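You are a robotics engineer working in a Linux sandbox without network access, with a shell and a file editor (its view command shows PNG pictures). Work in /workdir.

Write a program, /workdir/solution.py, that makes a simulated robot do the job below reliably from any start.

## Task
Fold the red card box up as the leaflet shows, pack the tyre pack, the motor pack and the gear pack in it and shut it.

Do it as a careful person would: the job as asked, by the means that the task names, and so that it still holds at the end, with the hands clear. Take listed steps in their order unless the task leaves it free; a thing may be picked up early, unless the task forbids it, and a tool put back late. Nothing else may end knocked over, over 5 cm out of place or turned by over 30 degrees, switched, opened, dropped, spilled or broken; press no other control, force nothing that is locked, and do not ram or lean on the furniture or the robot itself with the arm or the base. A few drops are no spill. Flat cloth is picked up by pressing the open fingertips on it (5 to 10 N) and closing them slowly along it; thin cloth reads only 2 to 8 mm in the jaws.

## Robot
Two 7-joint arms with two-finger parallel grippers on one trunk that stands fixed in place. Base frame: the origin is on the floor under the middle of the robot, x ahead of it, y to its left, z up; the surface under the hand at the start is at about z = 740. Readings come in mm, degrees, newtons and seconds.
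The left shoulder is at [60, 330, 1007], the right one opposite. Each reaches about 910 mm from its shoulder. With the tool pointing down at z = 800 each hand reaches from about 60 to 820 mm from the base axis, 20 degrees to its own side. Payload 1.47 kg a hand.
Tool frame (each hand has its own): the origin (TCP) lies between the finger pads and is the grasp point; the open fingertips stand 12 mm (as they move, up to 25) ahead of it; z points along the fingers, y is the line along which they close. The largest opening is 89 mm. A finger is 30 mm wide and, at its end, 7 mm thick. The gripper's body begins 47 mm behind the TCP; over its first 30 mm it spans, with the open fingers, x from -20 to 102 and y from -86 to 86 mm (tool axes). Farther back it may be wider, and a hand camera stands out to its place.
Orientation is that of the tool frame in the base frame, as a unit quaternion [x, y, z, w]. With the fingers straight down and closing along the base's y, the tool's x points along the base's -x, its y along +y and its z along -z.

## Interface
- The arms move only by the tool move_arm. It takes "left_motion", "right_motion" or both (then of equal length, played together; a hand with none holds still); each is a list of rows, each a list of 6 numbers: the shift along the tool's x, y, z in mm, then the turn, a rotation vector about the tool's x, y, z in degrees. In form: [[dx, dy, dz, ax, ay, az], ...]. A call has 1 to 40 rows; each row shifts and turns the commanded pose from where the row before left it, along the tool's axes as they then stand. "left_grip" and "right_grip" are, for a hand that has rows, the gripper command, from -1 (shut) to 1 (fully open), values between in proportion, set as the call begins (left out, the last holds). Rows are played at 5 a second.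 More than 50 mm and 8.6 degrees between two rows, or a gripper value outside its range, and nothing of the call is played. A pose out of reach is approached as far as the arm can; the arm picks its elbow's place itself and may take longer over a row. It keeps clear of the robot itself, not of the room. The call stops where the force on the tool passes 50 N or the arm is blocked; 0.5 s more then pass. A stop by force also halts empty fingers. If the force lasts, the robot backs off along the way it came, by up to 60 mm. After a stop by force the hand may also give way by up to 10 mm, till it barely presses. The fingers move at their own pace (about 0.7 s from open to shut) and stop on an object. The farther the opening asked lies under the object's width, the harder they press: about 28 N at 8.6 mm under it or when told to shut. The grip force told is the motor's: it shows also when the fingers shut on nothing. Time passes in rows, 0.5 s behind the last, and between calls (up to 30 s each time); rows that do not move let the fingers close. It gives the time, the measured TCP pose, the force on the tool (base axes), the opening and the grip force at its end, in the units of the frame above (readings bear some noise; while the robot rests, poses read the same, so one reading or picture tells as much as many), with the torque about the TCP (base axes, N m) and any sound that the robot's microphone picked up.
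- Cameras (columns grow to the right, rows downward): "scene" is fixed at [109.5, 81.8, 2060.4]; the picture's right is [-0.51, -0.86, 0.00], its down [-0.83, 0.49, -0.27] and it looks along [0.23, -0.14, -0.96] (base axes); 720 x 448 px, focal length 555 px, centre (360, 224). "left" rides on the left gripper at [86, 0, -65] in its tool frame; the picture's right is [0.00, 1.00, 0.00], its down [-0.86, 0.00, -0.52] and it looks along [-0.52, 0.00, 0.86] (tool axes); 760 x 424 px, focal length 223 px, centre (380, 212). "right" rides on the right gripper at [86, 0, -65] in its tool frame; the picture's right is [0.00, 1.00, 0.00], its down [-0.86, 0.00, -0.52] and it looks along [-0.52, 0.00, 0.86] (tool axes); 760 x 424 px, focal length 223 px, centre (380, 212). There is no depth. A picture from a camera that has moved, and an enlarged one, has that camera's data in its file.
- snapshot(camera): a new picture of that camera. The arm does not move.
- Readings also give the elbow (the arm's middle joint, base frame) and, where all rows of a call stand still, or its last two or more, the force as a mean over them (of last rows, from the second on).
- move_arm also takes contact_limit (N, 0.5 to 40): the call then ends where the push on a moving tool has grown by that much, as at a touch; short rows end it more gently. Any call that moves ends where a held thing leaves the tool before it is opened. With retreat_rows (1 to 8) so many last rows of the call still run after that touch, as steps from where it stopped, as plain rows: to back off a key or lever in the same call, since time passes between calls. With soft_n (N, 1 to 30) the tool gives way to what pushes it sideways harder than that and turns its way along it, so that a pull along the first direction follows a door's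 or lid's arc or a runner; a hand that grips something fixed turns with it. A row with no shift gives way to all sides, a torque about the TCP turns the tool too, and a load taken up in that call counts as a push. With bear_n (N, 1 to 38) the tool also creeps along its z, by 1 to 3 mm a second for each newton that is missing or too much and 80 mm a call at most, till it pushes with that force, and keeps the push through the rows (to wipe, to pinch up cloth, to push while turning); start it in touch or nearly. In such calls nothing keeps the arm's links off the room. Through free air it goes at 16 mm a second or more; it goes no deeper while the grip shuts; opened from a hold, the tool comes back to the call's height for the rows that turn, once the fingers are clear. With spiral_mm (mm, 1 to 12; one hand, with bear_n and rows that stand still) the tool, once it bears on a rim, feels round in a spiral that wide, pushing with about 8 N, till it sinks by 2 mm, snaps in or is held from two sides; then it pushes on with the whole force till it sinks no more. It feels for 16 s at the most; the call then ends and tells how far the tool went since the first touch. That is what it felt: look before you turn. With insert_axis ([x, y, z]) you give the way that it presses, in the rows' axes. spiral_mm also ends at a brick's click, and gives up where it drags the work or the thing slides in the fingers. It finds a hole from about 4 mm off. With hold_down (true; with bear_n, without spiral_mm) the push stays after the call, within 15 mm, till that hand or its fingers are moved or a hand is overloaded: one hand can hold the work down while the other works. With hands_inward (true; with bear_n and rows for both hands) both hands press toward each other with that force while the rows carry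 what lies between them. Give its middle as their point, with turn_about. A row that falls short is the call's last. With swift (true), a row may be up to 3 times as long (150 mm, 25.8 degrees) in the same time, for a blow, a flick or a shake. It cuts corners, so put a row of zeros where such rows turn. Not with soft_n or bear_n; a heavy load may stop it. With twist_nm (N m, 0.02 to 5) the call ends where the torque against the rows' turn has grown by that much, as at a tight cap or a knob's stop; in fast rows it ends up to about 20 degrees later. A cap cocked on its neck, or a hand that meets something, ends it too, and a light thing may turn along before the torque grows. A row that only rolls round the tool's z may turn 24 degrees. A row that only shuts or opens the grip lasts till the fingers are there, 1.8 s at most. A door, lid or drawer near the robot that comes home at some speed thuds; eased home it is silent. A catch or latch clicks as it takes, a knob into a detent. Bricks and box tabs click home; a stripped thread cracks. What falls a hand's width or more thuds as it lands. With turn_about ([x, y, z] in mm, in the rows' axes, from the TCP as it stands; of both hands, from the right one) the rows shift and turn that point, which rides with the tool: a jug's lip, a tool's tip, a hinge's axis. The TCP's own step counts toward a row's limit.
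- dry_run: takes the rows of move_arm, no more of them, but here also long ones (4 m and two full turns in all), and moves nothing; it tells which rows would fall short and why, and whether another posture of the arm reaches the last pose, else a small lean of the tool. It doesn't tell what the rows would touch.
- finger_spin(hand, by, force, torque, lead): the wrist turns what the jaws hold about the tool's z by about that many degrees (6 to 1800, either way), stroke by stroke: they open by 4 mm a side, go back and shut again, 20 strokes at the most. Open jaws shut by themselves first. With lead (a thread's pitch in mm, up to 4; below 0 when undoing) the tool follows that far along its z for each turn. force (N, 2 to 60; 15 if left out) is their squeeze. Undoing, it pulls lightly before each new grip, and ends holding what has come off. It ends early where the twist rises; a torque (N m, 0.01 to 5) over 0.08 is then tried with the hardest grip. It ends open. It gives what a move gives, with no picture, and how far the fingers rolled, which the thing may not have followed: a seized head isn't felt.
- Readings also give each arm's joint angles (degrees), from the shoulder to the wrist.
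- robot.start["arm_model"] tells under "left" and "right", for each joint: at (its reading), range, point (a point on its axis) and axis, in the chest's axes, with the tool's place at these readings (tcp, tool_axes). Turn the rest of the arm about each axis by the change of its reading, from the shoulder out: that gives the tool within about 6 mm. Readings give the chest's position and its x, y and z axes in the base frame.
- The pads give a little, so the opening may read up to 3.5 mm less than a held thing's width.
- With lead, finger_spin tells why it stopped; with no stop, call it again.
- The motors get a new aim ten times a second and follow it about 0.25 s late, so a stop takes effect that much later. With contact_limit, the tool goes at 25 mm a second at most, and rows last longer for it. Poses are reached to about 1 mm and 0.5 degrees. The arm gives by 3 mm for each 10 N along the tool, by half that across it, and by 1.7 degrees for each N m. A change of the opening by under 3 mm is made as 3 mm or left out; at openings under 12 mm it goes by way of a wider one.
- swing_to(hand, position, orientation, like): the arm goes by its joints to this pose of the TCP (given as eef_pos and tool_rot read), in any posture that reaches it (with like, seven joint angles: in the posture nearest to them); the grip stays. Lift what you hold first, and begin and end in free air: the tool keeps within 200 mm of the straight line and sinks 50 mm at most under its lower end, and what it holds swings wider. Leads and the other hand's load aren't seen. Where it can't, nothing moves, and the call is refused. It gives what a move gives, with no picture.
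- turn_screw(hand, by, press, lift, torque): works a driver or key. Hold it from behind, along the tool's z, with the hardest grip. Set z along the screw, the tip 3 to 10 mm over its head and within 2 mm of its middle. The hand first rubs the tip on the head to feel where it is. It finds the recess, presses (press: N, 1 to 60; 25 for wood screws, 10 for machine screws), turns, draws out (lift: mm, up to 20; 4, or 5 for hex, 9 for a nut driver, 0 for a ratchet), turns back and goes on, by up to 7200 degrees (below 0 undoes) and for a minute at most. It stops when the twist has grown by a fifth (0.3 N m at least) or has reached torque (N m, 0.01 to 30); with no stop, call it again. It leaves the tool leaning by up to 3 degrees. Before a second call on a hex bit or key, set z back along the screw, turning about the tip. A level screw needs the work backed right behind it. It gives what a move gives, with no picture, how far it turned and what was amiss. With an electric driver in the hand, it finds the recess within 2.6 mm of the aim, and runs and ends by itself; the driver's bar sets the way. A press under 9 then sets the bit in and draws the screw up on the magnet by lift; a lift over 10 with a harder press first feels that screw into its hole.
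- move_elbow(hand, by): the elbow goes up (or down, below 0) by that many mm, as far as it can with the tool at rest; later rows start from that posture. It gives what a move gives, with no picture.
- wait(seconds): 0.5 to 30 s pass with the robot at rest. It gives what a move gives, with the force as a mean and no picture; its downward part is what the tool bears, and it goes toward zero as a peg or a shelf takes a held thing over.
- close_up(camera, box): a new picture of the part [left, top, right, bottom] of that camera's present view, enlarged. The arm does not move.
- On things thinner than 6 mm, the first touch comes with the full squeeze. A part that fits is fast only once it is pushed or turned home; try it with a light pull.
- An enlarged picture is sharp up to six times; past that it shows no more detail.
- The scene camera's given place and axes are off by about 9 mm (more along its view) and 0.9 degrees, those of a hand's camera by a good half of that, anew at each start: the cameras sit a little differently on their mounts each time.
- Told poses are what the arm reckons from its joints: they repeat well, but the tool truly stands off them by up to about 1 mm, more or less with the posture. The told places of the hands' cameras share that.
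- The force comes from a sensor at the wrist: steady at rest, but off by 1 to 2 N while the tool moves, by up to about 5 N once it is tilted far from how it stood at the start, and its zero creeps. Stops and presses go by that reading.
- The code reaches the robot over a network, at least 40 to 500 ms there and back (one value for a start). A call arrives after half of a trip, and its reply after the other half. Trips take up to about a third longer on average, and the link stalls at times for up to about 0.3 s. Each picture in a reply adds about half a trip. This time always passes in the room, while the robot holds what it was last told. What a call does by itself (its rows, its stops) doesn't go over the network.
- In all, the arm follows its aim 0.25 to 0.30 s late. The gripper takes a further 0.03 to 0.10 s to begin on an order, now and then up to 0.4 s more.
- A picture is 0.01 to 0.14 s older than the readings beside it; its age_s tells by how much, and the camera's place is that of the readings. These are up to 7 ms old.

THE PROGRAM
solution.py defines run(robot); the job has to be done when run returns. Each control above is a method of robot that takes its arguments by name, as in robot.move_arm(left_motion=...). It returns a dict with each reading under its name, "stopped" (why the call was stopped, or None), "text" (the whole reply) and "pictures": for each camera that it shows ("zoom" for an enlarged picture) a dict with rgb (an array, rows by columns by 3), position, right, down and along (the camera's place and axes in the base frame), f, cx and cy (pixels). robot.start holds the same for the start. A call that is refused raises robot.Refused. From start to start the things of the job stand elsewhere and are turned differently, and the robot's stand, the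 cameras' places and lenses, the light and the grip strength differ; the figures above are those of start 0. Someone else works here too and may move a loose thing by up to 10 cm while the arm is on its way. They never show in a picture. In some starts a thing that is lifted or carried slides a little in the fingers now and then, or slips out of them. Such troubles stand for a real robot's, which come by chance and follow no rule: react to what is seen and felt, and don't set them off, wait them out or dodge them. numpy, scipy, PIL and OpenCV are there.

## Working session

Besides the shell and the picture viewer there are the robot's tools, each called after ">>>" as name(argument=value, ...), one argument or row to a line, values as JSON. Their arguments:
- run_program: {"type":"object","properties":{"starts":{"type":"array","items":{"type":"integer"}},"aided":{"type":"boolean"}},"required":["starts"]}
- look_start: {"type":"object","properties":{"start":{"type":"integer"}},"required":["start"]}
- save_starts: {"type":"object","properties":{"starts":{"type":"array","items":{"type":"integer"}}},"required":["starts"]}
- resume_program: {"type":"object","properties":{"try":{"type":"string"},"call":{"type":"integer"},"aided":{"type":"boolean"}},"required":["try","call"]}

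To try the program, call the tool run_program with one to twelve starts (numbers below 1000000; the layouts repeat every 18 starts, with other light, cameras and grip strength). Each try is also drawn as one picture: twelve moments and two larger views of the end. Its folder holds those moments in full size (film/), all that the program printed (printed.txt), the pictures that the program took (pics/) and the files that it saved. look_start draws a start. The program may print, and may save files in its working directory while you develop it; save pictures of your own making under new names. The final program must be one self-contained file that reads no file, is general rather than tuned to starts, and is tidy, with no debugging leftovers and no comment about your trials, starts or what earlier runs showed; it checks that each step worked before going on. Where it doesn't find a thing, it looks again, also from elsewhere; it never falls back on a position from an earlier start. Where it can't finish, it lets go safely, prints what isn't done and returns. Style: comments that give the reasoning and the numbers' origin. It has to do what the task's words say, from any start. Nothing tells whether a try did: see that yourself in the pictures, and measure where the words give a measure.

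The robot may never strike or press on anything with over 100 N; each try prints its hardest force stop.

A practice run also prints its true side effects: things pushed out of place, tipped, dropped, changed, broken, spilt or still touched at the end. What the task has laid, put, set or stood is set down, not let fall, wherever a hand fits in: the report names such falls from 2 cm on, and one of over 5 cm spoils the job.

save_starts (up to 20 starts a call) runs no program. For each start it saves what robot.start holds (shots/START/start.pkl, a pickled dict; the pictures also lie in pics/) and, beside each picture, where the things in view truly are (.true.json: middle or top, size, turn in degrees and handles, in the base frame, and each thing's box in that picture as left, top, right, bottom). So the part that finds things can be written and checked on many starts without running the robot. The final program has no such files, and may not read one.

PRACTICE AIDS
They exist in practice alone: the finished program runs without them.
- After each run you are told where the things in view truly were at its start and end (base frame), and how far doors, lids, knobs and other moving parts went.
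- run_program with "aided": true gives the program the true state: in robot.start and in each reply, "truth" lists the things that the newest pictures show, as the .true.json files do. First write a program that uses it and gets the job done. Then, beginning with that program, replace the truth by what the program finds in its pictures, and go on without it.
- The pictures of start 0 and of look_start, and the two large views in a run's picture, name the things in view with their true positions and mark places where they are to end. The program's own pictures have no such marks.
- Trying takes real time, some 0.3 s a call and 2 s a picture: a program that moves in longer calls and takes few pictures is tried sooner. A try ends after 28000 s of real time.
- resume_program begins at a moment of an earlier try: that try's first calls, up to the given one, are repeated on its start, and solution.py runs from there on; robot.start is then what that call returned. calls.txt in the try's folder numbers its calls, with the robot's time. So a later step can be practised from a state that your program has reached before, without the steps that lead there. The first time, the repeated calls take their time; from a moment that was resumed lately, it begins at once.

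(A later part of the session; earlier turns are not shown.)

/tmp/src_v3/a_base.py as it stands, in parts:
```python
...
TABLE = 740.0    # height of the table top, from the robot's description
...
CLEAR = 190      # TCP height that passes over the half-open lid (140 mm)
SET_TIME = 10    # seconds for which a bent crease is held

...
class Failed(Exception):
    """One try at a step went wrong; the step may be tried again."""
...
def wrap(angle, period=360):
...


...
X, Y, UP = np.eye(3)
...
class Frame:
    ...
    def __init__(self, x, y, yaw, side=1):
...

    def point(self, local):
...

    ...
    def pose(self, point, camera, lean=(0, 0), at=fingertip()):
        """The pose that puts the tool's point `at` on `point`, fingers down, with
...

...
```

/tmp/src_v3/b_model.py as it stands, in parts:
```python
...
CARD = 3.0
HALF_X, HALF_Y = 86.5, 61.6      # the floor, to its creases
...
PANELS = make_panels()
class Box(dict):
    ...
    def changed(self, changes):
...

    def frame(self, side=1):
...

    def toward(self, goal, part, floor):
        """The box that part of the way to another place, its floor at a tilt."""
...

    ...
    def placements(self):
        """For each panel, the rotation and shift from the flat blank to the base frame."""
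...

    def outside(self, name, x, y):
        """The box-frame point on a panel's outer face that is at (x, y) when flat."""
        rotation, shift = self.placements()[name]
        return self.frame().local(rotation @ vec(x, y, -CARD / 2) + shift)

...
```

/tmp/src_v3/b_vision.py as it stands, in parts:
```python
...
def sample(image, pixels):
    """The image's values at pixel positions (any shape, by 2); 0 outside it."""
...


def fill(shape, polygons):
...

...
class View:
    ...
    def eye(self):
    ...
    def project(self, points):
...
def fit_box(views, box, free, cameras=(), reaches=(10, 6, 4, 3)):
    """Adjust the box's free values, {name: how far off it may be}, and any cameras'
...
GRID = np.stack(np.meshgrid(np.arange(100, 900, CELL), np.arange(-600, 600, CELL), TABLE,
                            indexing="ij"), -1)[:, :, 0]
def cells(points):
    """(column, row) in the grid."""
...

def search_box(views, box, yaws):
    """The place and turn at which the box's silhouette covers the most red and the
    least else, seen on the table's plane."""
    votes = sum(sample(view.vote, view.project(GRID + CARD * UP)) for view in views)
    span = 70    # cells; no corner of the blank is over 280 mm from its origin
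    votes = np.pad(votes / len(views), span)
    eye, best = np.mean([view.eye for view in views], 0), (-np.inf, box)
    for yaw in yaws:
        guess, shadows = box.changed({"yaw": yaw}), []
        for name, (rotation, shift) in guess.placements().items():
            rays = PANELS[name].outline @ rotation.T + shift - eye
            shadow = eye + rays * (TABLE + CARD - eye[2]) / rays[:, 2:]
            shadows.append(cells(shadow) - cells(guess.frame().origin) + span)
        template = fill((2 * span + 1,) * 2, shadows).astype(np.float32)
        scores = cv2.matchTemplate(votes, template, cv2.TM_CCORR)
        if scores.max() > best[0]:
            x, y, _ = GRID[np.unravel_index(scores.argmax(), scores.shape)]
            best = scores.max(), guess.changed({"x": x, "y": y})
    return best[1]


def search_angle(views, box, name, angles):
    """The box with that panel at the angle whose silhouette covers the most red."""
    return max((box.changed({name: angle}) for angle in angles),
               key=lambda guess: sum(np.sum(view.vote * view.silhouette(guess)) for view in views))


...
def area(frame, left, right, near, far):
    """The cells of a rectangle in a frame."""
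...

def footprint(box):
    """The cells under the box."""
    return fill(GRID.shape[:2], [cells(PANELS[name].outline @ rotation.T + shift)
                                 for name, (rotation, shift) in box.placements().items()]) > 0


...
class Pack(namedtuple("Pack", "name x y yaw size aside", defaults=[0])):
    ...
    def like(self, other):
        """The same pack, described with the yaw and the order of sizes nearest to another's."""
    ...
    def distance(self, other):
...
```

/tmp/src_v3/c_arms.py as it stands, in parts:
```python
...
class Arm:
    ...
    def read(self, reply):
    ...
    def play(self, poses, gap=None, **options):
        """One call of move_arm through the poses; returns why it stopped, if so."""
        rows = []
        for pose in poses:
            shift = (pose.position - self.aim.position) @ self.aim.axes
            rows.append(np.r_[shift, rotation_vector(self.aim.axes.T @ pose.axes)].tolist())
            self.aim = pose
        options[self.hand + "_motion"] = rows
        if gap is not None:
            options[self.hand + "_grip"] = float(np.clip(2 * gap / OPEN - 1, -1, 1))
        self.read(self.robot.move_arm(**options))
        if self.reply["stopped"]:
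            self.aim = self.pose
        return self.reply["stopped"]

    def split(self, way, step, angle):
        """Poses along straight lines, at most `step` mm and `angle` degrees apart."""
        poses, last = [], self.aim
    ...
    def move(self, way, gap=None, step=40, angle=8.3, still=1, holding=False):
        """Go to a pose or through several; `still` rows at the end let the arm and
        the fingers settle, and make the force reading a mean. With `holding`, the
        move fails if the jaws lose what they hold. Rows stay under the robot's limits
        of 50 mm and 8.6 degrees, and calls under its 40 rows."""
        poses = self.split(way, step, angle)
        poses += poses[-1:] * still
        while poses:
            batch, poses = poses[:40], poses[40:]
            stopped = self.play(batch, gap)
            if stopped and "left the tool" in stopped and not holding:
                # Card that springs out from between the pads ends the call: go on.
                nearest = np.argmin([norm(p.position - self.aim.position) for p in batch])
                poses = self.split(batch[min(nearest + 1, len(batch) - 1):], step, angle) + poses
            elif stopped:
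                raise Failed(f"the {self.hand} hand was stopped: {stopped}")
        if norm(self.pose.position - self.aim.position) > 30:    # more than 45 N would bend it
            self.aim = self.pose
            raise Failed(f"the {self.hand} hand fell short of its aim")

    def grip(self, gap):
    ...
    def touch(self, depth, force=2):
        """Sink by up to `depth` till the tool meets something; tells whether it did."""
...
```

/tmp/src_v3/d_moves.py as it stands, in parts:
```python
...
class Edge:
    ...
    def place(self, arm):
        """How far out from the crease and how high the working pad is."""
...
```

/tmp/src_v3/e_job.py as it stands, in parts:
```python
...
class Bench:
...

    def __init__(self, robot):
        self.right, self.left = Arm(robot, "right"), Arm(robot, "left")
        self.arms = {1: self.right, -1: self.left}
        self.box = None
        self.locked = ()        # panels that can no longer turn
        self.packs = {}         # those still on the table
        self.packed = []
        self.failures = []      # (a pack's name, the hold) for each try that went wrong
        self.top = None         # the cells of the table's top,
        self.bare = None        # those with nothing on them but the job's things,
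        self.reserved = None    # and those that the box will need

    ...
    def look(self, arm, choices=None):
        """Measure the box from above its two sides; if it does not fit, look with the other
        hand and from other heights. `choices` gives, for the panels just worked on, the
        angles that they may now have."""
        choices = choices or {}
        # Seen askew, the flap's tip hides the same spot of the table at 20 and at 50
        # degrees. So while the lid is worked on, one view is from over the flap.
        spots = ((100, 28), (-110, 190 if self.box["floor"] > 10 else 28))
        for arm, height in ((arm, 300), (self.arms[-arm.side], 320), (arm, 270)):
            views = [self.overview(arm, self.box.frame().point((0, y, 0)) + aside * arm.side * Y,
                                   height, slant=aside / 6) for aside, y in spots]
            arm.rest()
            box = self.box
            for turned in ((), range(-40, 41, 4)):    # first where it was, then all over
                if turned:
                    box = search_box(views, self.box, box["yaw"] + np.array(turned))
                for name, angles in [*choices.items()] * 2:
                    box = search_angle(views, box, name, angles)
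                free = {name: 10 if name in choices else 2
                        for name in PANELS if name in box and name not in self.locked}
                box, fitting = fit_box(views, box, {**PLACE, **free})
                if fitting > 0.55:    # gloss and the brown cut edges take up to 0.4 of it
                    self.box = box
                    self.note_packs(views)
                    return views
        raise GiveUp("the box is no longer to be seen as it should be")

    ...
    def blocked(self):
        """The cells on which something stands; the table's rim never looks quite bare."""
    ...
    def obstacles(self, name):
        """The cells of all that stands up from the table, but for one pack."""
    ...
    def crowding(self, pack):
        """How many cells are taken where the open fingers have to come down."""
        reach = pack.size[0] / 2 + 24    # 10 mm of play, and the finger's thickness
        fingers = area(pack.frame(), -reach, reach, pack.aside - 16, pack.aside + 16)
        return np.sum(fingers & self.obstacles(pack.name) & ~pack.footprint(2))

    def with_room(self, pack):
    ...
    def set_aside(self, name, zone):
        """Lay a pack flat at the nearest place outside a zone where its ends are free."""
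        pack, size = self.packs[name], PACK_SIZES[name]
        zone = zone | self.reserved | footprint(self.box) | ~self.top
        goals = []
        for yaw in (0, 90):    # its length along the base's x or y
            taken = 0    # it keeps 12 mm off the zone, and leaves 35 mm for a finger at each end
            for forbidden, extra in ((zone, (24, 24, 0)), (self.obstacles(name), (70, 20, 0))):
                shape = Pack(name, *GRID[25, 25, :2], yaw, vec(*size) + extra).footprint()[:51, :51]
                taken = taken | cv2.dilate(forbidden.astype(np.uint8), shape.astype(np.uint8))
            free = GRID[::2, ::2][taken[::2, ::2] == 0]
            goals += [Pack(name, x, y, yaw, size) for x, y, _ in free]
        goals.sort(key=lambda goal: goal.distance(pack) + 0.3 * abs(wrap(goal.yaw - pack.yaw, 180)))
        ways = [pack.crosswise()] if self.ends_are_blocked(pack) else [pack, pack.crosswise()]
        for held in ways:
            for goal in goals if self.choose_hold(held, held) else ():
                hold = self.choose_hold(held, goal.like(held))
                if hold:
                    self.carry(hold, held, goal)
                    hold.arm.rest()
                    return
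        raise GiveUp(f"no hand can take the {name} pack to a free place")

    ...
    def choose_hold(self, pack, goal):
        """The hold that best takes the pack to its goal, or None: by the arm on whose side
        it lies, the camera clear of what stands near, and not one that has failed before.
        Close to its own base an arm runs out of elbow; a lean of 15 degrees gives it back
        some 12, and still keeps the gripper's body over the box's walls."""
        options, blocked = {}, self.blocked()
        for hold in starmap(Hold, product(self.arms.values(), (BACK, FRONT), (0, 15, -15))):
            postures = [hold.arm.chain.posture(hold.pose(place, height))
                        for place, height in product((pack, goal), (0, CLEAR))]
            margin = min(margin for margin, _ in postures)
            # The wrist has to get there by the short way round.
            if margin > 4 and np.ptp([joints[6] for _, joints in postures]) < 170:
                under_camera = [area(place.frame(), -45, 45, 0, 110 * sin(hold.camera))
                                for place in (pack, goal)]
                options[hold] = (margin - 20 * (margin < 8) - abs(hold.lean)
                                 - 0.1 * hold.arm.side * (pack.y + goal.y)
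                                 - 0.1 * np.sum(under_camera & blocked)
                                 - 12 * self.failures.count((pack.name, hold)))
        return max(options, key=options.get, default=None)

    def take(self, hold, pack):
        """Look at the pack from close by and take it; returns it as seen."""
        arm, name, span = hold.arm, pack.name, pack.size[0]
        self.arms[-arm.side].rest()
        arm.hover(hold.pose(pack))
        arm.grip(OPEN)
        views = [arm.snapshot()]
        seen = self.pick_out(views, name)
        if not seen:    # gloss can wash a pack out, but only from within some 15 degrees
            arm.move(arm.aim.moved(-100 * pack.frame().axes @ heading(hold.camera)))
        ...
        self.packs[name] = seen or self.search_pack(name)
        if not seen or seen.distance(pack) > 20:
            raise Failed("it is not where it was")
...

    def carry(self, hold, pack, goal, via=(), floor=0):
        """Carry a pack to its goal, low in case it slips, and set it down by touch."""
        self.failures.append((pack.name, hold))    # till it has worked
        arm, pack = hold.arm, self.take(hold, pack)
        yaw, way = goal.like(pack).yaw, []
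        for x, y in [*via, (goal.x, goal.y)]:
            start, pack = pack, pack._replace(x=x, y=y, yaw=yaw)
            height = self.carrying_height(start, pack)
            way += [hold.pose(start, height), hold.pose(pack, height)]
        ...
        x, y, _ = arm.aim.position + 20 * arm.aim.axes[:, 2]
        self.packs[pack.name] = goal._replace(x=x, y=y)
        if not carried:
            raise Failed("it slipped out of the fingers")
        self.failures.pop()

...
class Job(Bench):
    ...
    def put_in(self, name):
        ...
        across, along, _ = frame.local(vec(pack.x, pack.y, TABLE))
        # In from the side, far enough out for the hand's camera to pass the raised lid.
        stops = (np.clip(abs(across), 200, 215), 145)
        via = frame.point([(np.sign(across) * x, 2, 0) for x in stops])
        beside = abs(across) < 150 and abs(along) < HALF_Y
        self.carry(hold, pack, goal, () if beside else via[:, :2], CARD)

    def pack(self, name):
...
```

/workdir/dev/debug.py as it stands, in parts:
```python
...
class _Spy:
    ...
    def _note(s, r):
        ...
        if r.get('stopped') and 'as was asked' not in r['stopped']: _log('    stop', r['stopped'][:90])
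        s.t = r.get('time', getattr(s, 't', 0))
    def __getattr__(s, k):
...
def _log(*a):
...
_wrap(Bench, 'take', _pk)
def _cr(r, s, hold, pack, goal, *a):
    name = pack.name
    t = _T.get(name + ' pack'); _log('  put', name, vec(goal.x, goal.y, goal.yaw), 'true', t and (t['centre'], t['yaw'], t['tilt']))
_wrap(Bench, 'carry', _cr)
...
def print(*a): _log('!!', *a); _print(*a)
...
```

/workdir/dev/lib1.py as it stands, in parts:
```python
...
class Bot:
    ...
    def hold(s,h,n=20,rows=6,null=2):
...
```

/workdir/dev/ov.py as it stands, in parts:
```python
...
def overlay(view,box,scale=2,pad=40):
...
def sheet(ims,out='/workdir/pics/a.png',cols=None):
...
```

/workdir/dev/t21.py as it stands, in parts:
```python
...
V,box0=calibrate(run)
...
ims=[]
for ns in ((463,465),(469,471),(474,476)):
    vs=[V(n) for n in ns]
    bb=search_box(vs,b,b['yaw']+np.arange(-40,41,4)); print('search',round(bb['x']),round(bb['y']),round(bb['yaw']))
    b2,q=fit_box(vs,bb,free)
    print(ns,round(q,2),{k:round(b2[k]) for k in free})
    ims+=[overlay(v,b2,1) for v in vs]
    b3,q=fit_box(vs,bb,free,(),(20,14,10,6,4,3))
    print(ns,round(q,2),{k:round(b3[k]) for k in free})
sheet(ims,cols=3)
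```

View /workdir/pics/a.png

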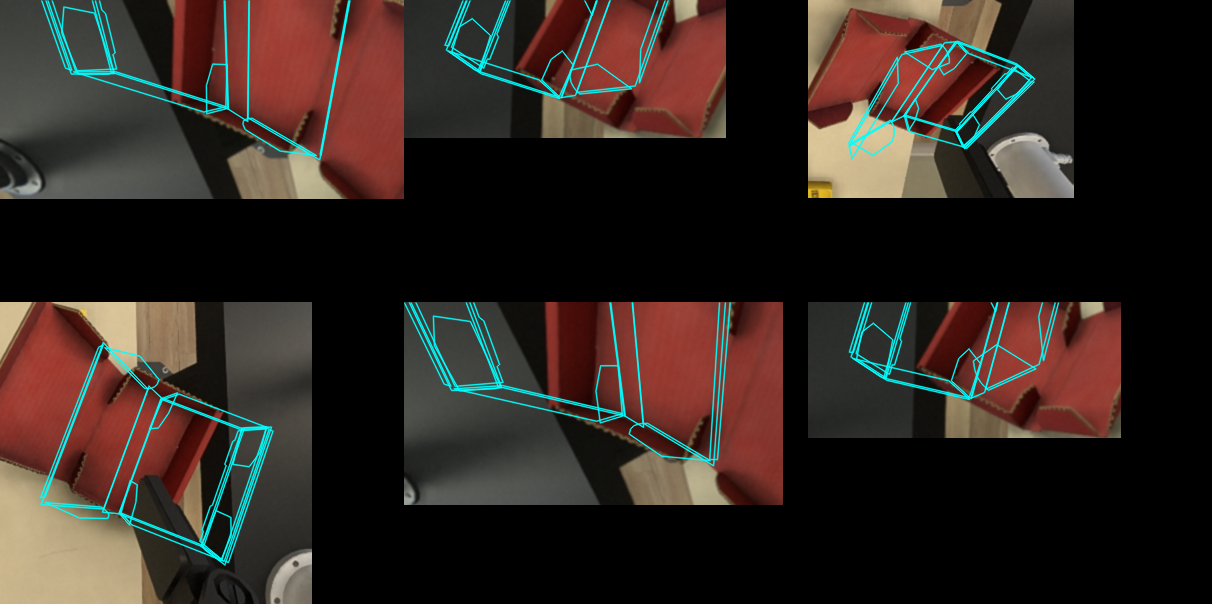

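```bash
cd /workdir; head -12 /tmp/ed1.py; cat > /tmp/ed9.py <<'E'
def edit(path, pairs):
    s=open(path).read()
    for a,b in pairs:
        assert s.count(a)==1,(s.count(a),a)
        s=s.replace(a,b)
    open(path,'w').write(s)
E
cat > /tmp/e10.py <<'E'
exec(open('/tmp/ed9.py').read())
s=open('/workdir/src/b_vision.py').read()
old=s[s.index('def search_box('):s.index('def search_angle(')]
new='''def search_box(views, box, yaws):
    """The place and turn at which the box's silhouette covers the most red and the
    least else, seen on the table's plane. Raised panels are drawn as they look at the
    box's given place, so a search that ends far from there has to be repeated."""
    span = 90    # cells; the raised lid hides the table up to 360 mm from the box's origin
    votes = [np.pad(sample(view.vote, view.project(GRID + CARD * UP)), span) for view in views]
    best = (-np.inf, box)
    for yaw in yaws:
        guess, scores = box.changed({"yaw": yaw}), 0
        for view, vote in zip(views, votes):
            rays = [outline - view.eye for outline in guess.outlines()]
            shadows = [cells(view.eye + ray * (TABLE + CARD - view.eye[2]) / ray[:, 2:])
                       - cells(guess.frame().origin) + span for ray in rays]
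            template = fill((2 * span + 1,) * 2, shadows).astype(np.float32)
            scores = scores + cv2.matchTemplate(vote, template, cv2.TM_CCORR)
        if scores.max() > best[0]:
            x, y, _ = GRID[np.unravel_index(scores.argmax(), scores.shape)]
            best = scores.max(), guess.changed({"x": x, "y": y})
    return best[1]


'''
edit('/workdir/src/b_vision.py',[(old,new),
('''def footprint(box):
    """The cells under the box."""
    return fill(GRID.shape[:2], [cells(PANELS[name].outline @ rotation.T + shift)
                                 for name, (rotation, shift) in box.placements().items()]) > 0
''','''def footprint(box, height=0):
    """The cells under the box, or under those of its panels that reach above a height."""
    return fill(GRID.shape[:2], [cells(outline) for outline in box.outlines()
                                 if not height or outline[:, 2].max() > TABLE + height]) > 0
''')])
edit('/workdir/src/b_model.py',[('''    def outside(self, name, x, y):''','''    def outlines(self):
        """Each panel's corners in the base frame."""
        return [PANELS[name].outline @ rotation.T + shift
                for name, (rotation, shift) in self.placements().items()]

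    def outside(self, name, x, y):''')])
E
python3 /tmp/e10.py; cd dev; python3 - <<'E'
s=open('t21.py').read()
s=s[:s.index('ims=[]')]+'''
ims=[]
for ns in ((463,465),(469,471),(474,476)):
    vs=[V(n) for n in ns]; bb=b
    for k in range(4):
        t=time.time(); bb=search_box(vs,bb,b['yaw']+np.arange(-60,61,4)); b2,q=fit_box(vs,bb,free)
        print('search',round(bb['x']),round(bb['y']),round(bb['yaw']),round(time.time()-t,1),round(q,2),{k:round(b2[k]) for k in free})
    ims+=[overlay(v,b2,1) for v in vs]
sheet(ims,cols=3)
'''
open('t21.py','w').write(s)
E
python3 t21.py
```

```text
def edit(path, pairs):
    s = open(path).read()
    for old, new in pairs:
        assert s.count(old) == 1, (path, s.count(old), old)
        s = s.replace(old, new)
    open(path, 'w').write(s)

edit('src/a_base.py', [
('''        """The pose that puts the hand's camera at `eye`. The fingers hide the
        picture's lower part; a lean of 16 degrees centres the rest on the point
        below the camera, and `slant` turns it from there toward the fingers."""
''','''        """The pose that puts the hand's camera, told to ride at (86, 0, -65), at `eye`.
0.7060702875399361 {'x': 392, 'y': 1, 'yaw': -90, 'back': 39, 'lid': 2, 'flap': 48, 'left wing': 95, 'right wing': 94, 'left side': 91, 'right side': 89}
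[(741, -72, 90), (746, -71, 90)]
search 200 168 -106 0.2 0.14 {'x': 198, 'y': 167, 'yaw': -105, 'back': 37, 'lid': 0, 'flap': 48, 'left wing': 95, 'right wing': 93, 'left side': 91, 'right side': 89}
search 336 120 -118 0.2 0.21 {'x': 319, 'y': 128, 'yaw': -121, 'back': 40, 'lid': 3, 'flap': 48, 'left wing': 96, 'right wing': 95, 'left side': 91, 'right side': 79}
search 268 144 -118 0.2 0.84 {'x': 298, 'y': 128, 'yaw': -118, 'back': 38, 'lid': 3, 'flap': 50, 'left wing': 95, 'right wing': 95, 'left side': 91, 'right side': 90}
search 312 124 -118 0.2 0.84 {'x': 298, 'y': 128, 'yaw': -118, 'back': 38, 'lid': 3, 'flap': 50, 'left wing': 95, 'right wing': 95, 'left side': 91, 'right side': 90}
search 208 168 -110 0.2 0.17 {'x': 236, 'y': 159, 'yaw': -111, 'back': 40, 'lid': 4, 'flap': 48, 'left wing': 95, 'right wing': 94, 'left side': 91, 'right side': 89}
search 324 116 -118 0.2 0.89 {'x': 298, 'y': 130, 'yaw': -118, 'back': 39, 'lid': 1, 'flap': 53, 'left wing': 92, 'right wing': 95, 'left side': 90, 'right side': 90}
search 288 136 -118 0.2 0.76 {'x': 298, 'y': 130, 'yaw': -118, 'back': 37, 'lid': 6, 'flap': 44, 'left wing': 98, 'right wing': 99, 'left side': 90, 'right side': 90}
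search 300 128 -118 0.2 0.91 {'x': 299, 'y': 129, 'yaw': -118, 'back': 39, 'lid': 0, 'flap': 53, 'left wing': 95, 'right wing': 96, 'left side': 90, 'right side': 89}
search 188 164 -102 0.2 0.1 {'x': 189, 'y': 168, 'yaw': -103, 'back': 39, 'lid': 2, 'flap': 48, 'left wing': 95, 'right wing': 95, 'left side': 91, 'right side': 89}
search 352 116 -118 0.2 0.19 {'x': 329, 'y': 127, 'yaw': -119, 'back': 37, 'lid': 1, 'flap': 48, 'left wing': 95, 'right wing': 94, 'left side': 91, 'right side': 90}
search 248 152 -118 0.2 0.23 {'x': 240, 'y': 159, 'yaw': -120, 'back': 42, 'lid': 5, 'flap': 48, 'left wing': 95, 'right wing': 94, 'left side': 91, 'right side': 89}
search 324 120 -118 0.2 0.81 {'x': 298, 'y': 128, 'yaw': -118, 'back': 38, 'lid': 2, 'flap': 50, 'left wing': 95, 'right wing': 95, 'left side': 91, 'right side': 90}
```

```bash
cd /workdir; cat > /tmp/e11.py <<'E'
exec(open('/tmp/ed9.py').read())
edit('/workdir/src/b_vision.py',[
('''    least else, seen on the table's plane. Raised panels are drawn as they look at the
    box's given place, so a search that ends far from there has to be repeated."""
''','''    least else, seen on the table's plane. Raised panels are drawn as they look at the
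    box's given place, so for a folded box the result overshoots, by up to two thirds."""
''')])
edit('/workdir/src/c_arms.py',[
('''        self.read(self.robot.move_arm(**options))
        if self.reply["stopped"]:
            self.aim = self.pose
        return self.reply["stopped"]
''','''        self.read(self.robot.move_arm(**options))
        # A row that is out of reach ends the call too, though that is not told as a stop.
        stopped = self.reply["stopped"] or "out of reach" in self.reply["text"] and "out of reach"
        if stopped:
            self.aim = self.pose
        return stopped
'''),
('''        if norm(self.pose.position - self.aim.position) > 30:    # more than 45 N would bend it
            self.aim = self.pose
            raise Failed(f"the {self.hand} hand fell short of its aim")
''',''),
])
edit('/workdir/src/e_job.py',[
('''            for turned in ((), range(-40, 41, 4)):    # first where it was, then all over
                if turned:
                    box = search_box(views, self.box, box["yaw"] + np.array(turned))
''','''            for searches in (0, 4):    # first where it was, then all over the table
                for _ in range(searches):
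                    found = search_box(views, box, self.box["yaw"] + np.arange(-60, 61, 4))
                    box = box.toward(found, 0.6, box["floor"])    # 0.6 takes out the overshoot
'''),
('''        """How many cells are taken where the open fingers have to come down."""
        reach = pack.size[0] / 2 + 24    # 10 mm of play, and the finger's thickness
        fingers = area(pack.frame(), -reach, reach, pack.aside - 16, pack.aside + 16)
        return np.sum(fingers & self.obstacles(pack.name) & ~pack.footprint(2))
''','''        """How many cells are taken where the open fingers and the gripper's body have to
        come down."""
        reach = pack.size[0] / 2 + 24    # 10 mm of play, and the finger's thickness
        fingers = area(pack.frame(), -reach, reach, pack.aside - 16, pack.aside + 16)
        body = area(pack.frame(), -86, 86, pack.aside - 20, pack.aside + 20)
        return np.sum(fingers & self.obstacles(pack.name) & ~pack.footprint(2)
                      | body & footprint(self.box, BODY))
'''),
('''        goals.sort(key=lambda goal: goal.distance(pack) + 0.3 * abs(wrap(goal.yaw - pack.yaw, 180)))
''','''
        def cost(goal):    # from behind the box, it would later have to go round the raised lid
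            return (goal.distance(pack) + 0.3 * abs(wrap(goal.yaw - pack.yaw, 180))
                    + 400 * (abs(goal.y - self.last_spot["y"]) < 180))

        goals.sort(key=cost)
'''),
('self.carry(hold, held, goal)','self.carry(hold, held, [goal])'),
('options, blocked = {}, self.blocked()','options, blocked = {}, self.blocked() | footprint(self.box, BODY)'),
('if not seen or seen.distance(pack) > 20:','if not seen or seen.distance(pack) > 20 or abs(seen.like(pack).yaw - pack.yaw) > 25:'),
('''    def carry(self, hold, pack, goal, via=(), floor=0):
        """Carry a pack to its goal, low in case it slips, and set it down by touch."""
        self.failures.append((pack.name, hold))    # till it has worked
        arm, pack = hold.arm, self.take(hold, pack)
        yaw, way = goal.like(pack).yaw, []
        for x, y in [*via, (goal.x, goal.y)]:
            start, pack = pack, pack._replace(x=x, y=y, yaw=yaw)
''','''    def carry(self, hold, pack, route, floor=0):
        """Carry a pack through a route's places, low in case it slips, and set it down at
        the last by touch."""
        self.failures.append((pack.name, hold))    # till it has worked
        # The sense of its turns is settled before the closer look: the hold was chosen for it.
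        stops = [place.like(pack) for place in route]
        arm, pack, way = hold.arm, self.take(hold, pack), []
        for stop in stops:
            start, pack = pack, pack._replace(x=stop.x, y=stop.y, yaw=stop.yaw)
'''),
('''        self.packs[pack.name] = goal._replace(x=x, y=y)
        if not carried:
            raise Failed("it slipped out of the fingers")
''','''        self.packs[pack.name] = route[-1]._replace(x=x, y=y)
        if not carried:
            raise Failed("it slipped, or the hand was stopped on its way")
'''),
('''        # In from the side, far enough out for the hand's camera to pass the raised lid.
        stops = (np.clip(abs(across), 200, 215), 145)
        via = frame.point([(np.sign(across) * x, 2, 0) for x in stops])
        beside = abs(across) < 150 and abs(along) < HALF_Y
        self.carry(hold, pack, goal, () if beside else via[:, :2], CARD)
''','''
        def at(place, out, along):
            x, y, _ = frame.point((np.sign(across) * out, along, 0))
            return place._replace(x=x, y=y)

        # In from the side, far enough out for the hand's camera to pass the raised lid.
        route = [at(goal, np.clip(abs(across), 200, 215), 2), at(goal, 145, 2), goal]
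        if abs(across) < 200 and along > HALF_Y:
            route.insert(0, at(pack, 200, along))
        elif abs(across) < 150 and along > -HALF_Y:
            route = [goal]
        self.carry(hold, pack, route, CARD)
'''),
('''        self.locked = ()        # panels that can no longer turn
''','''        self.locked = ()        # panels that can no longer turn
        # Where the box lies while its walls are folded, while it is tipped onto its
        # lid, and for packing and shutting.
        self.spot = self.lid_spot = self.last_spot = None
'''),
('''    def __init__(self, robot):
        super().__init__(robot)
        # Where the box lies while its walls are folded, while it is tipped onto its
        # lid, and for packing and shutting.
        self.spot = self.lid_spot = self.last_spot = None

''',''),
])
edit('/workdir/src/a_base.py',[('''SET_TIME = 10''','''BODY = 70        # the gripper's body stays above this while the fingers take a pack
SET_TIME = 10''')])
edit('/workdir/dev/debug.py',[
('''def _cr(r, s, hold, pack, goal, *a):
    name = pack.name
''','''def _cr(r, s, hold, pack, route, *a):
    name = pack.name; goal = route[-1]
'''),
('''        s.t = r.get(''','''        if 'out of reach' in r.get('text', ''): _log('    stop REACH', [v for k, v in r.items() if 'out of reach' in k])
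        s.t = r.get('''),
])
E
python3 /tmp/e11.py; grep -n "self.play\|arm.play\|\.push(\|\.touch(" src/*.py; grep -rah "out of reach\|fall short\|falls short" runs/*/printed.txt runs/*/log.txt 2>/dev/null | cut -c1-160 | sort | uniq -c | sort -rn | head -20
```

```text
src/c_arms.py:153:            stopped = self.play(batch, gap)
src/c_arms.py:170:        return bool(self.play(poses + poses[-1:] * 2, contact_limit=limit))
src/c_arms.py:174:        return self.push(self.aim.moved(-depth * UP), force, 2)
src/c_arms.py:183:            self.play([self.aim.moved(sideways / 1.7)] * 6, bear_n=force, hold_down=True,
src/c_arms.py:195:            self.play([self.aim.moved(30 * UP)] * 3)
src/d_moves.py:36:    if not arm.touch(12):
src/d_moves.py:57:            arm.push([edge.pose(0, 0.68 * length), edge.pose(-0.2 * length, 0.68 * length)], 14)
src/d_moves.py:95:    if arm.push(pose, 6):
src/e_job.py:269:        touched = arm.touch(45, 4)    # by feel, in case it has been moved since the look
src/e_job.py:291:        carried = all(not arm.play(arm.split(pose, 25, 8)) and hold.has(pack) for pose in way)
src/e_job.py:293:            arm.play([arm.aim] * 2)    # come to rest, so that the touch is felt
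src/e_job.py:294:            arm.touch(arm.aim.position[2] - hold.pose(pack, floor - 4, tilt).position[2], 3)
      1 roll -90 340 right hand would fall short: row 1 (row 1: the arm would meet the robot's body; short by 6.0 mm and 1.0 degrees; another posture of the arm reaches
      1 roll -90 310 right hand would fall short: row 1, 2 (row 1: the arm would meet the robot's body; short by 35.0 mm and 3.0 degrees; another posture of the arm rea
      1 left hand out of reach, approached as far as the arm can: row 10 (row 10: joint 7 at its end (1 is at the shoulder); short by 6.0 mm and 7.0 degrees)
      1 ['stopped', 'text', 'time', 'left_eef_pos', 'left_tool_rot', 'left_ft_force', 'left_wrist_torque', 'left_finger_gap', 'left_gripper_force', 'left_joint angles',
```

```bash
cd /workdir; cat > /tmp/e12.py <<'E'
exec(open('/tmp/ed9.py').read())
edit('/workdir/src/c_arms.py',[
('''                raise Failed(f"the {self.hand} hand was stopped: {stopped}")
''','''                raise Failed(f"the {self.hand} hand was stopped: {stopped}")
        if norm(self.pose.position - self.aim.position) > 30:    # more than 45 N would bend it
            self.aim = self.pose
            raise Failed(f"the {self.hand} hand fell short of its aim")
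'''),
('''        stopped = self.reply["stopped"] or "out of reach" in self.reply["text"] and "out of reach"
''','''        short = "out of reach" in self.reply["text"]
        stopped = "its way is out of reach" if short else self.reply["stopped"]
''')])
E
python3 /tmp/e12.py; ./mk.sh debug; cat dev/sab1.py dev/sab2.py dev/sab3.py | head -70
```

```text
_t0 = Job.tuck_flap; _c = [0]
def _tf(s):
    _c[0] += 1
    if _c[0] == 1:
        mv = s.right.move; n = [0]
        def m(*a, **k):
            n[0] += 1; mv(*a, **k)
            if n[0] == 7: raise Failed('sabotage')
        s.right.move = m
        try: _t0(s)
        finally: del s.right.move
    else: _t0(s)
Job.tuck_flap = _tf
def _sab(fname, arm_of, nth, cls=None):
    f0 = globals()[fname]; c = [0]
    def f(arm, *a):
        c[0] += 1
        if c[0] > 1: return f0(arm, *a)
        mv = arm.move; n = [0]
        def m(*a, **k):
            n[0] += 1; mv(*a, **k)
            if n[0] == nth: raise Failed('sabotage')
        arm.move = m
        try: f0(arm, *a)
        finally: del arm.move
    globals()[fname] = f
_sab('roll_front', None, 8)
_mv = Arm.move; _e = [0]
def _m2(s, way, *a, **k):
    if k.get('holding') and len(way) == 21 and not _e[0]:
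        _e[0] = 1; _mv(s, way[:17], *a, **k); s.grip(30); raise Failed('sabotage ear')
    return _mv(s, way, *a, **k)
Arm.move = _m2
_DROP = {'tyre': 92, 'motor': -84, 'gear': -91}
_c0 = Bench.carry
def _c1(s, arm, camera, pack, goal, via=(), floor=0):
    if pack.name in _DROP and floor:
        x = _DROP.pop(pack.name); pack = s.take(arm, camera, pack); yaw = goal.like(pack).yaw
        arm.move(s.pack_grip(pack, camera, 48))
        for p in [*via, s.box.frame().point((x, 2, 0))[:2]]:
            arm.move(s.pack_grip(pack._replace(x=p[0], y=p[1], yaw=yaw), camera, 48))
        arm.grip(pack.size[0] + 6); arm.rise(CLEAR); s.packs[pack.name] = goal._replace(x=p[0], y=p[1])
        raise Failed('sabotage drop')
    return _c0(s, arm, camera, pack, goal, via, floor)
Bench.carry = _c1
```

>>> run_program(
  starts=[11792,16521,30007,30009,30010,30012,30014,30015,30017,30020,30022,30023],
  aided=true,
)

```text
start 11792: the program ran to its end; ended at 1142 s after 496 calls; force stops 0; side effects: none; picture: runs/061_start11792/film.png
truly, at the start (base frame, mm): red card box middle [350.0, 24.0, 741.0], turned -51.0 degrees; tyre pack middle [430.0, -174.0, 751.0], turned -137.0 degrees; red card box inside top [351.0, 25.0, 743.0], turned -51.0 degrees; motor pack middle [513.0, 294.0, 752.0], turned 91.0 degrees; gear pack middle [280.0, 208.0, 750.0], turned -172.0 degrees; red card box right side middle [416.0, -60.0, 741.0], turned to 0.0 degrees (shut 90.0, open 0.0); red card box right back ear middle [480.0, -9.0, 741.0], turned to 0.0 degrees (shut 90.0, open 0.0); red card box right front ear middle [351.0, -112.0, 741.0], turned to -0.0 degrees (shut 90.0, open 0.0); red card box right lid wing middle [537.0, 49.0, 741.0], turned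 to 0.0 degrees (shut 90.0, open 0.0); red card box back wall middle [414.0, 75.0, 741.0], turned to -0.0 degrees (shut 90.0, open 0.0); red card box front wall middle [285.0, -28.0, 741.0], turned to -0.0 degrees (shut 90.0, open 0.0); red card box wall top middle [267.0, -43.0, 741.0], turned to -0.0 degrees (shut 90.0, open 0.0); red card box lid middle [474.0, 123.0, 741.0], turned to -0.0 degrees (shut 90.0, open 0.0); red card box inner wall middle [248.0, -57.0, 741.0], turned to 0.0 degrees (shut 90.0, open 0.0); red card box left lid wing middle [415.0, 200.0, 741.0], turned to 0.0 degrees (shut 90.0, open 0.0); leaflet middle [759.0, -2.0, 873.0], turned -94.0 degrees
truly, at the end (base frame, mm): red card box middle [375.0, 1.0, 741.0], turned -91.0 degrees; tyre pack middle [376.0, -42.0, 754.0], turned 179.0 degrees; red card box inside top [376.0, 1.0, 743.0], turned -91.0 degrees; motor pack middle [376.0, 8.0, 755.0], turned 180.0 degrees; gear pack middle [377.0, 52.0, 753.0], turned 179.0 degrees; scrap tray middle [420.0, 400.0, 751.0], turned -93.0 degrees; red card box left side middle [376.0, 88.0, 762.0], turned to 89.0 degrees (shut 90.0, open 0.0); red card box left lid wing middle [380.0, 81.0, 768.0], turned to 95.5 degrees (shut 90.0, open 0.0); red card box right side middle [374.0, -86.0, 762.0], turned to 89.9 degrees (shut 90.0, open 0.0); red card box right lid wing middle [379.0, -79.0, 768.0], turned to 96.3 degrees (shut 90.0, open 0.0); red card box left back ear middle [434.0, 64.0, 762.0], turned to 89.2 degrees (shut 90.0, open 0.0); red card box right back ear middle [433.0, -63.0, 762.0], turned to 89.3 degrees (shut 90.0, open 0.0); leaflet middle [648.0, 605.0, 873.0], turned -90.0 degrees; red card box wall top middle [316.0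, 1.0, 783.0], turned to 81.3 degrees (shut 90.0, open 0.0)
truly, parts that move: red card box right side turns from 90 (shut) to 0 (open) degrees: 0 at the start, 0 to 146.3 on the way, 89.9 at the end; red card box right back ear turns from 90 (shut) to 0 (open) degrees: 0 at the start, -27.9 to 144.7 on the way, 89.3 at the end; red card box right front ear turns from 90 (shut) to 0 (open) degrees: -0 at the start, -27.9 to 145.5 on the way, 89.5 at the end; red card box right lid wing turns from 90 (shut) to 0 (open) degrees: 0 at the start, 0 to 162.4 on the way, 96.3 at the end; red card box back wall turns from 90 (shut) to 0 (open) degrees: -0 at the start, -0.5 to 90.6 on the way, 86.9 at the end; red card box front wall turns from 90 (shut) to 0 (open) degrees: -0 at the start, -0 to 90.7 on the way, 89.4 at the end; red card box wall top turns from 90 (shut) to 0 (open) degrees: -0 at the start, -0 to 97 on the way, 81.3 at the end; red card box lid turns from 90 (shut) to 0 (open) degrees: -0 at the start, -0.2 to 92.7 on the way, 92.7 at the end

start 16521: the program ran to its end; ended at 1099 s after 494 calls; force stops 0; side effects: none; picture: runs/061_start16521/film.png
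truly, at the start (base frame, mm): red card box middle [429.0, 132.0, 741.0], turned -100.0 degrees; tyre pack middle [466.0, -50.0, 751.0], turned 159.0 degrees; red card box inside top [430.0, 132.0, 743.0], turned -100.0 degrees; motor pack middle [707.0, 341.0, 752.0], turned 97.0 degrees; gear pack middle [558.0, 383.0, 750.0], turned -94.0 degrees; scrap tray middle [520.0, 500.0, 751.0], turned -93.0 degrees; red card box right back ear middle [490.0, 12.0, 741.0], turned to 0.0 degrees (shut 90.0, open 0.0); red card box right side middle [410.0, 26.0, 741.0], turned to 0.0 degrees (shut 90.0, open 0.0); red thumb nut middle [540.0, 637.0, 791.0], turned -90.0 degrees; red card box right lid wing middle [571.0, 8.0, 741.0], turned to 0.0 degrees (shut 90.0, open 0.0); red card box right front ear middle [327.0, 41.0, 741.0], turned to -0.0 degrees (shut 90.0, open 0.0); red card box back wall middle [510.0, 117.0, 741.0], turned to -0.0 degrees (shut 90.0, open 0.0); red card box lid middle [585.0, 104.0, 741.0], turned to -0.0 degrees (shut 90.0, open 0.0); red card box left side middle [447.0, 237.0, 741.0], turned to 0.0 degrees (shut 90.0, open 0.0); red card box left front ear middle [365.0, 252.0, 741.0], turned to -0.0 degrees (shut 90.0, open 0.0); drive gear middle [540.0, 678.0, 764.0], turned -84.0 degrees
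truly, at the end (base frame, mm): red card box middle [387.0, 2.0, 741.0], turned -90.0 degrees; tyre pack middle [387.0, -38.0, 754.0], turned 179.0 degrees; red card box inside top [389.0, 2.0, 743.0], turned -90.0 degrees; motor pack middle [389.0, 9.0, 755.0], turned 179.0 degrees; gear pack middle [390.0, 51.0, 753.0], turned 179.0 degrees; scrap tray middle [520.0, 500.0, 751.0], turned -93.0 degrees; red card box left side middle [388.0, 89.0, 762.0], turned to 89.9 degrees (shut 90.0, open 0.0); red card box left lid wing middle [392.0, 83.0, 768.0], turned to 95.7 degrees (shut 90.0, open 0.0); red card box right side middle [386.0, -84.0, 762.0], turned to 90.0 degrees (shut 90.0, open 0.0); red thumb nut middle [540.0, 637.0, 791.0], turned -90.0 degrees; red card box right lid wing middle [391.0, -78.0, 768.0], turned to 95.0 degrees (shut 90.0, open 0.0); red card box left back ear middle [446.0, 65.0, 762.0], turned to 89.3 degrees (shut 90.0, open 0.0); red card box right back ear middle [445.0, -61.0, 762.0], turned to 89.3 degrees (shut 90.0, open 0.0); drive gear middle [540.0, 678.0, 764.0], turned -84.0 degrees; red card box wall top middle [328.0, 3.0, 783.0], turned to 81.2 degrees (shut 90.0, open 0.0)
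truly, parts that move: red card box right back ear turns from 90 (shut) to 0 (open) degrees: 0 at the start, -31.1 to 144.6 on the way, 89.3 at the end; red card box right side turns from 90 (shut) to 0 (open) degrees: 0 at the start, 0 to 147.1 on the way, 90 at the end; red card box right lid wing turns from 90 (shut) to 0 (open) degrees: 0 at the start, 0 to 160.4 on the way, 95 at the end; red card box right front ear turns from 90 (shut) to 0 (open) degrees: -0 at the start, -31.1 to 145.5 on the way, 89.5 at the end; red card box back wall turns from 90 (shut) to 0 (open) degrees: -0 at the start, -0.5 to 90.6 on the way, 86.9 at the end; red card box lid turns from 90 (shut) to 0 (open) degrees: -0 at the start, -0.1 to 92.8 on the way, 92.8 at the end; red card box left side turns from 90 (shut) to 0 (open) degrees: 0 at the start, 0 to 146.5 on the way, 89.9 at the end; red card box left front ear turns from 90 (shut) to 0 (open) degrees: -0 at the start, -28.1 to 145.3 on the way, 89.5 at the end

start 30007: the program ran to its end; ended at 1009 s after 497 calls; force stops 0; side effects: none; picture: runs/061_start30007/film.png
truly, at the start (base frame, mm): red card box middle [492.0, -14.0, 741.0], turned -101.0 degrees; tyre pack middle [447.0, -247.0, 751.0], turned -96.0 degrees; red card box inside top [494.0, -14.0, 743.0], turned -101.0 degrees; motor pack middle [497.0, 215.0, 752.0], turned 42.0 degrees; gear pack middle [674.0, 125.0, 750.0], turned 139.0 degrees; red card box right lid wing middle [632.0, -141.0, 741.0], turned to 0.0 degrees (shut 90.0, open 0.0); red card box right back ear middle [551.0, -135.0, 741.0], turned to 0.0 degrees (shut 90.0, open 0.0); scrap tray middle [520.0, 400.0, 751.0], turned -93.0 degrees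; red card box right side middle [471.0, -119.0, 741.0], turned to 0.0 degrees (shut 90.0, open 0.0); red card box left side middle [513.0, 91.0, 741.0], turned to 0.0 degrees (shut 90.0, open 0.0); red card box left back ear middle [593.0, 75.0, 741.0], turned to 0.0 degrees (shut 90.0, open 0.0); red card box lid middle [648.0, -45.0, 741.0], turned to -0.0 degrees (shut 90.0, open 0.0); red card box left front ear middle [430.0, 107.0, 741.0], turned to -0.0 degrees (shut 90.0, open 0.0); red card box back wall middle [573.0, -30.0, 741.0], turned to -0.0 degrees (shut 90.0, open 0.0); red card box lid flap middle [719.0, -59.0, 741.0], turned to 0.0 degrees (shut 90.0, open 0.0); red card box left lid wing middle [669.0, 50.0, 741.0], turned to 0.0 degrees (shut 90.0, open 0.0)
truly, at the end (base frame, mm): red card box middle [385.0, 1.0, 741.0], turned -90.0 degrees; tyre pack middle [387.0, -39.0, 754.0], turned 179.0 degrees; red card box inside top [387.0, 1.0, 743.0], turned -90.0 degrees; motor pack middle [387.0, 8.0, 755.0], turned 0.0 degrees; gear pack middle [387.0, 48.0, 753.0], turned 180.0 degrees; scrap tray middle [520.0, 400.0, 751.0], turned -93.0 degrees; red thumb nut middle [540.0, 537.0, 791.0], turned -90.0 degrees; drive gear middle [540.0, 578.0, 764.0], turned -84.0 degrees; gearbox cover middle [540.0, 605.0, 767.0], turned -90.0 degrees; red card box left side middle [386.0, 87.0, 762.0], turned to 90.6 degrees (shut 90.0, open 0.0); red card box left lid wing middle [390.0, 81.0, 768.0], turned to 96.2 degrees (shut 90.0, open 0.0); red card box right side middle [385.0, -86.0, 762.0], turned to 90.0 degrees (shut 90.0, open 0.0); red card box right lid wing middle [390.0, -79.0, 768.0], turned to 97.6 degrees (shut 90.0, open 0.0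); red card box left back ear middle [444.0, 64.0, 762.0], turned to 89.3 degrees (shut 90.0, open 0.0); red card box right back ear middle [444.0, -63.0, 762.0], turned to 89.3 degrees (shut 90.0, open 0.0); red card box wall top middle [327.0, 1.0, 783.0], turned to 81.1 degrees (shut 90.0, open 0.0)
truly, parts that move: red card box right lid wing turns from 90 (shut) to 0 (open) degrees: 0 at the start, 0 to 164.7 on the way, 97.6 at the end; red card box right back ear turns from 90 (shut) to 0 (open) degrees: 0 at the start, -35.5 to 144.4 on the way, 89.3 at the end; red card box right side turns from 90 (shut) to 0 (open) degrees: 0 at the start, 0 to 148.2 on the way, 90 at the end; red card box left side turns from 90 (shut) to 0 (open) degrees: 0 at the start, -0.1 to 151.1 on the way, 90.6 at the end; red card box left back ear turns from 90 (shut) to 0 (open) degrees: 0 at the start, -47.2 to 144.6 on the way, 89.3 at the end; red card box lid turns from 90 (shut) to 0 (open) degrees: -0 at the start, -0.1 to 92.7 on the way, 92.7 at the end; red card box left front ear turns from 90 (shut) to 0 (open) degrees: -0 at the start, -47.3 to 145.3 on the way, 89.5 at the end; red card box back wall turns from 90 (shut) to 0 (open) degrees: -0 at the start, -0.5 to 90.6 on the way, 86.9 at the end

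start 30009: the program ran to its end; ended at 1207 s after 511 calls; force stops 0; side effects: none; picture: runs/061_start30009/film.png
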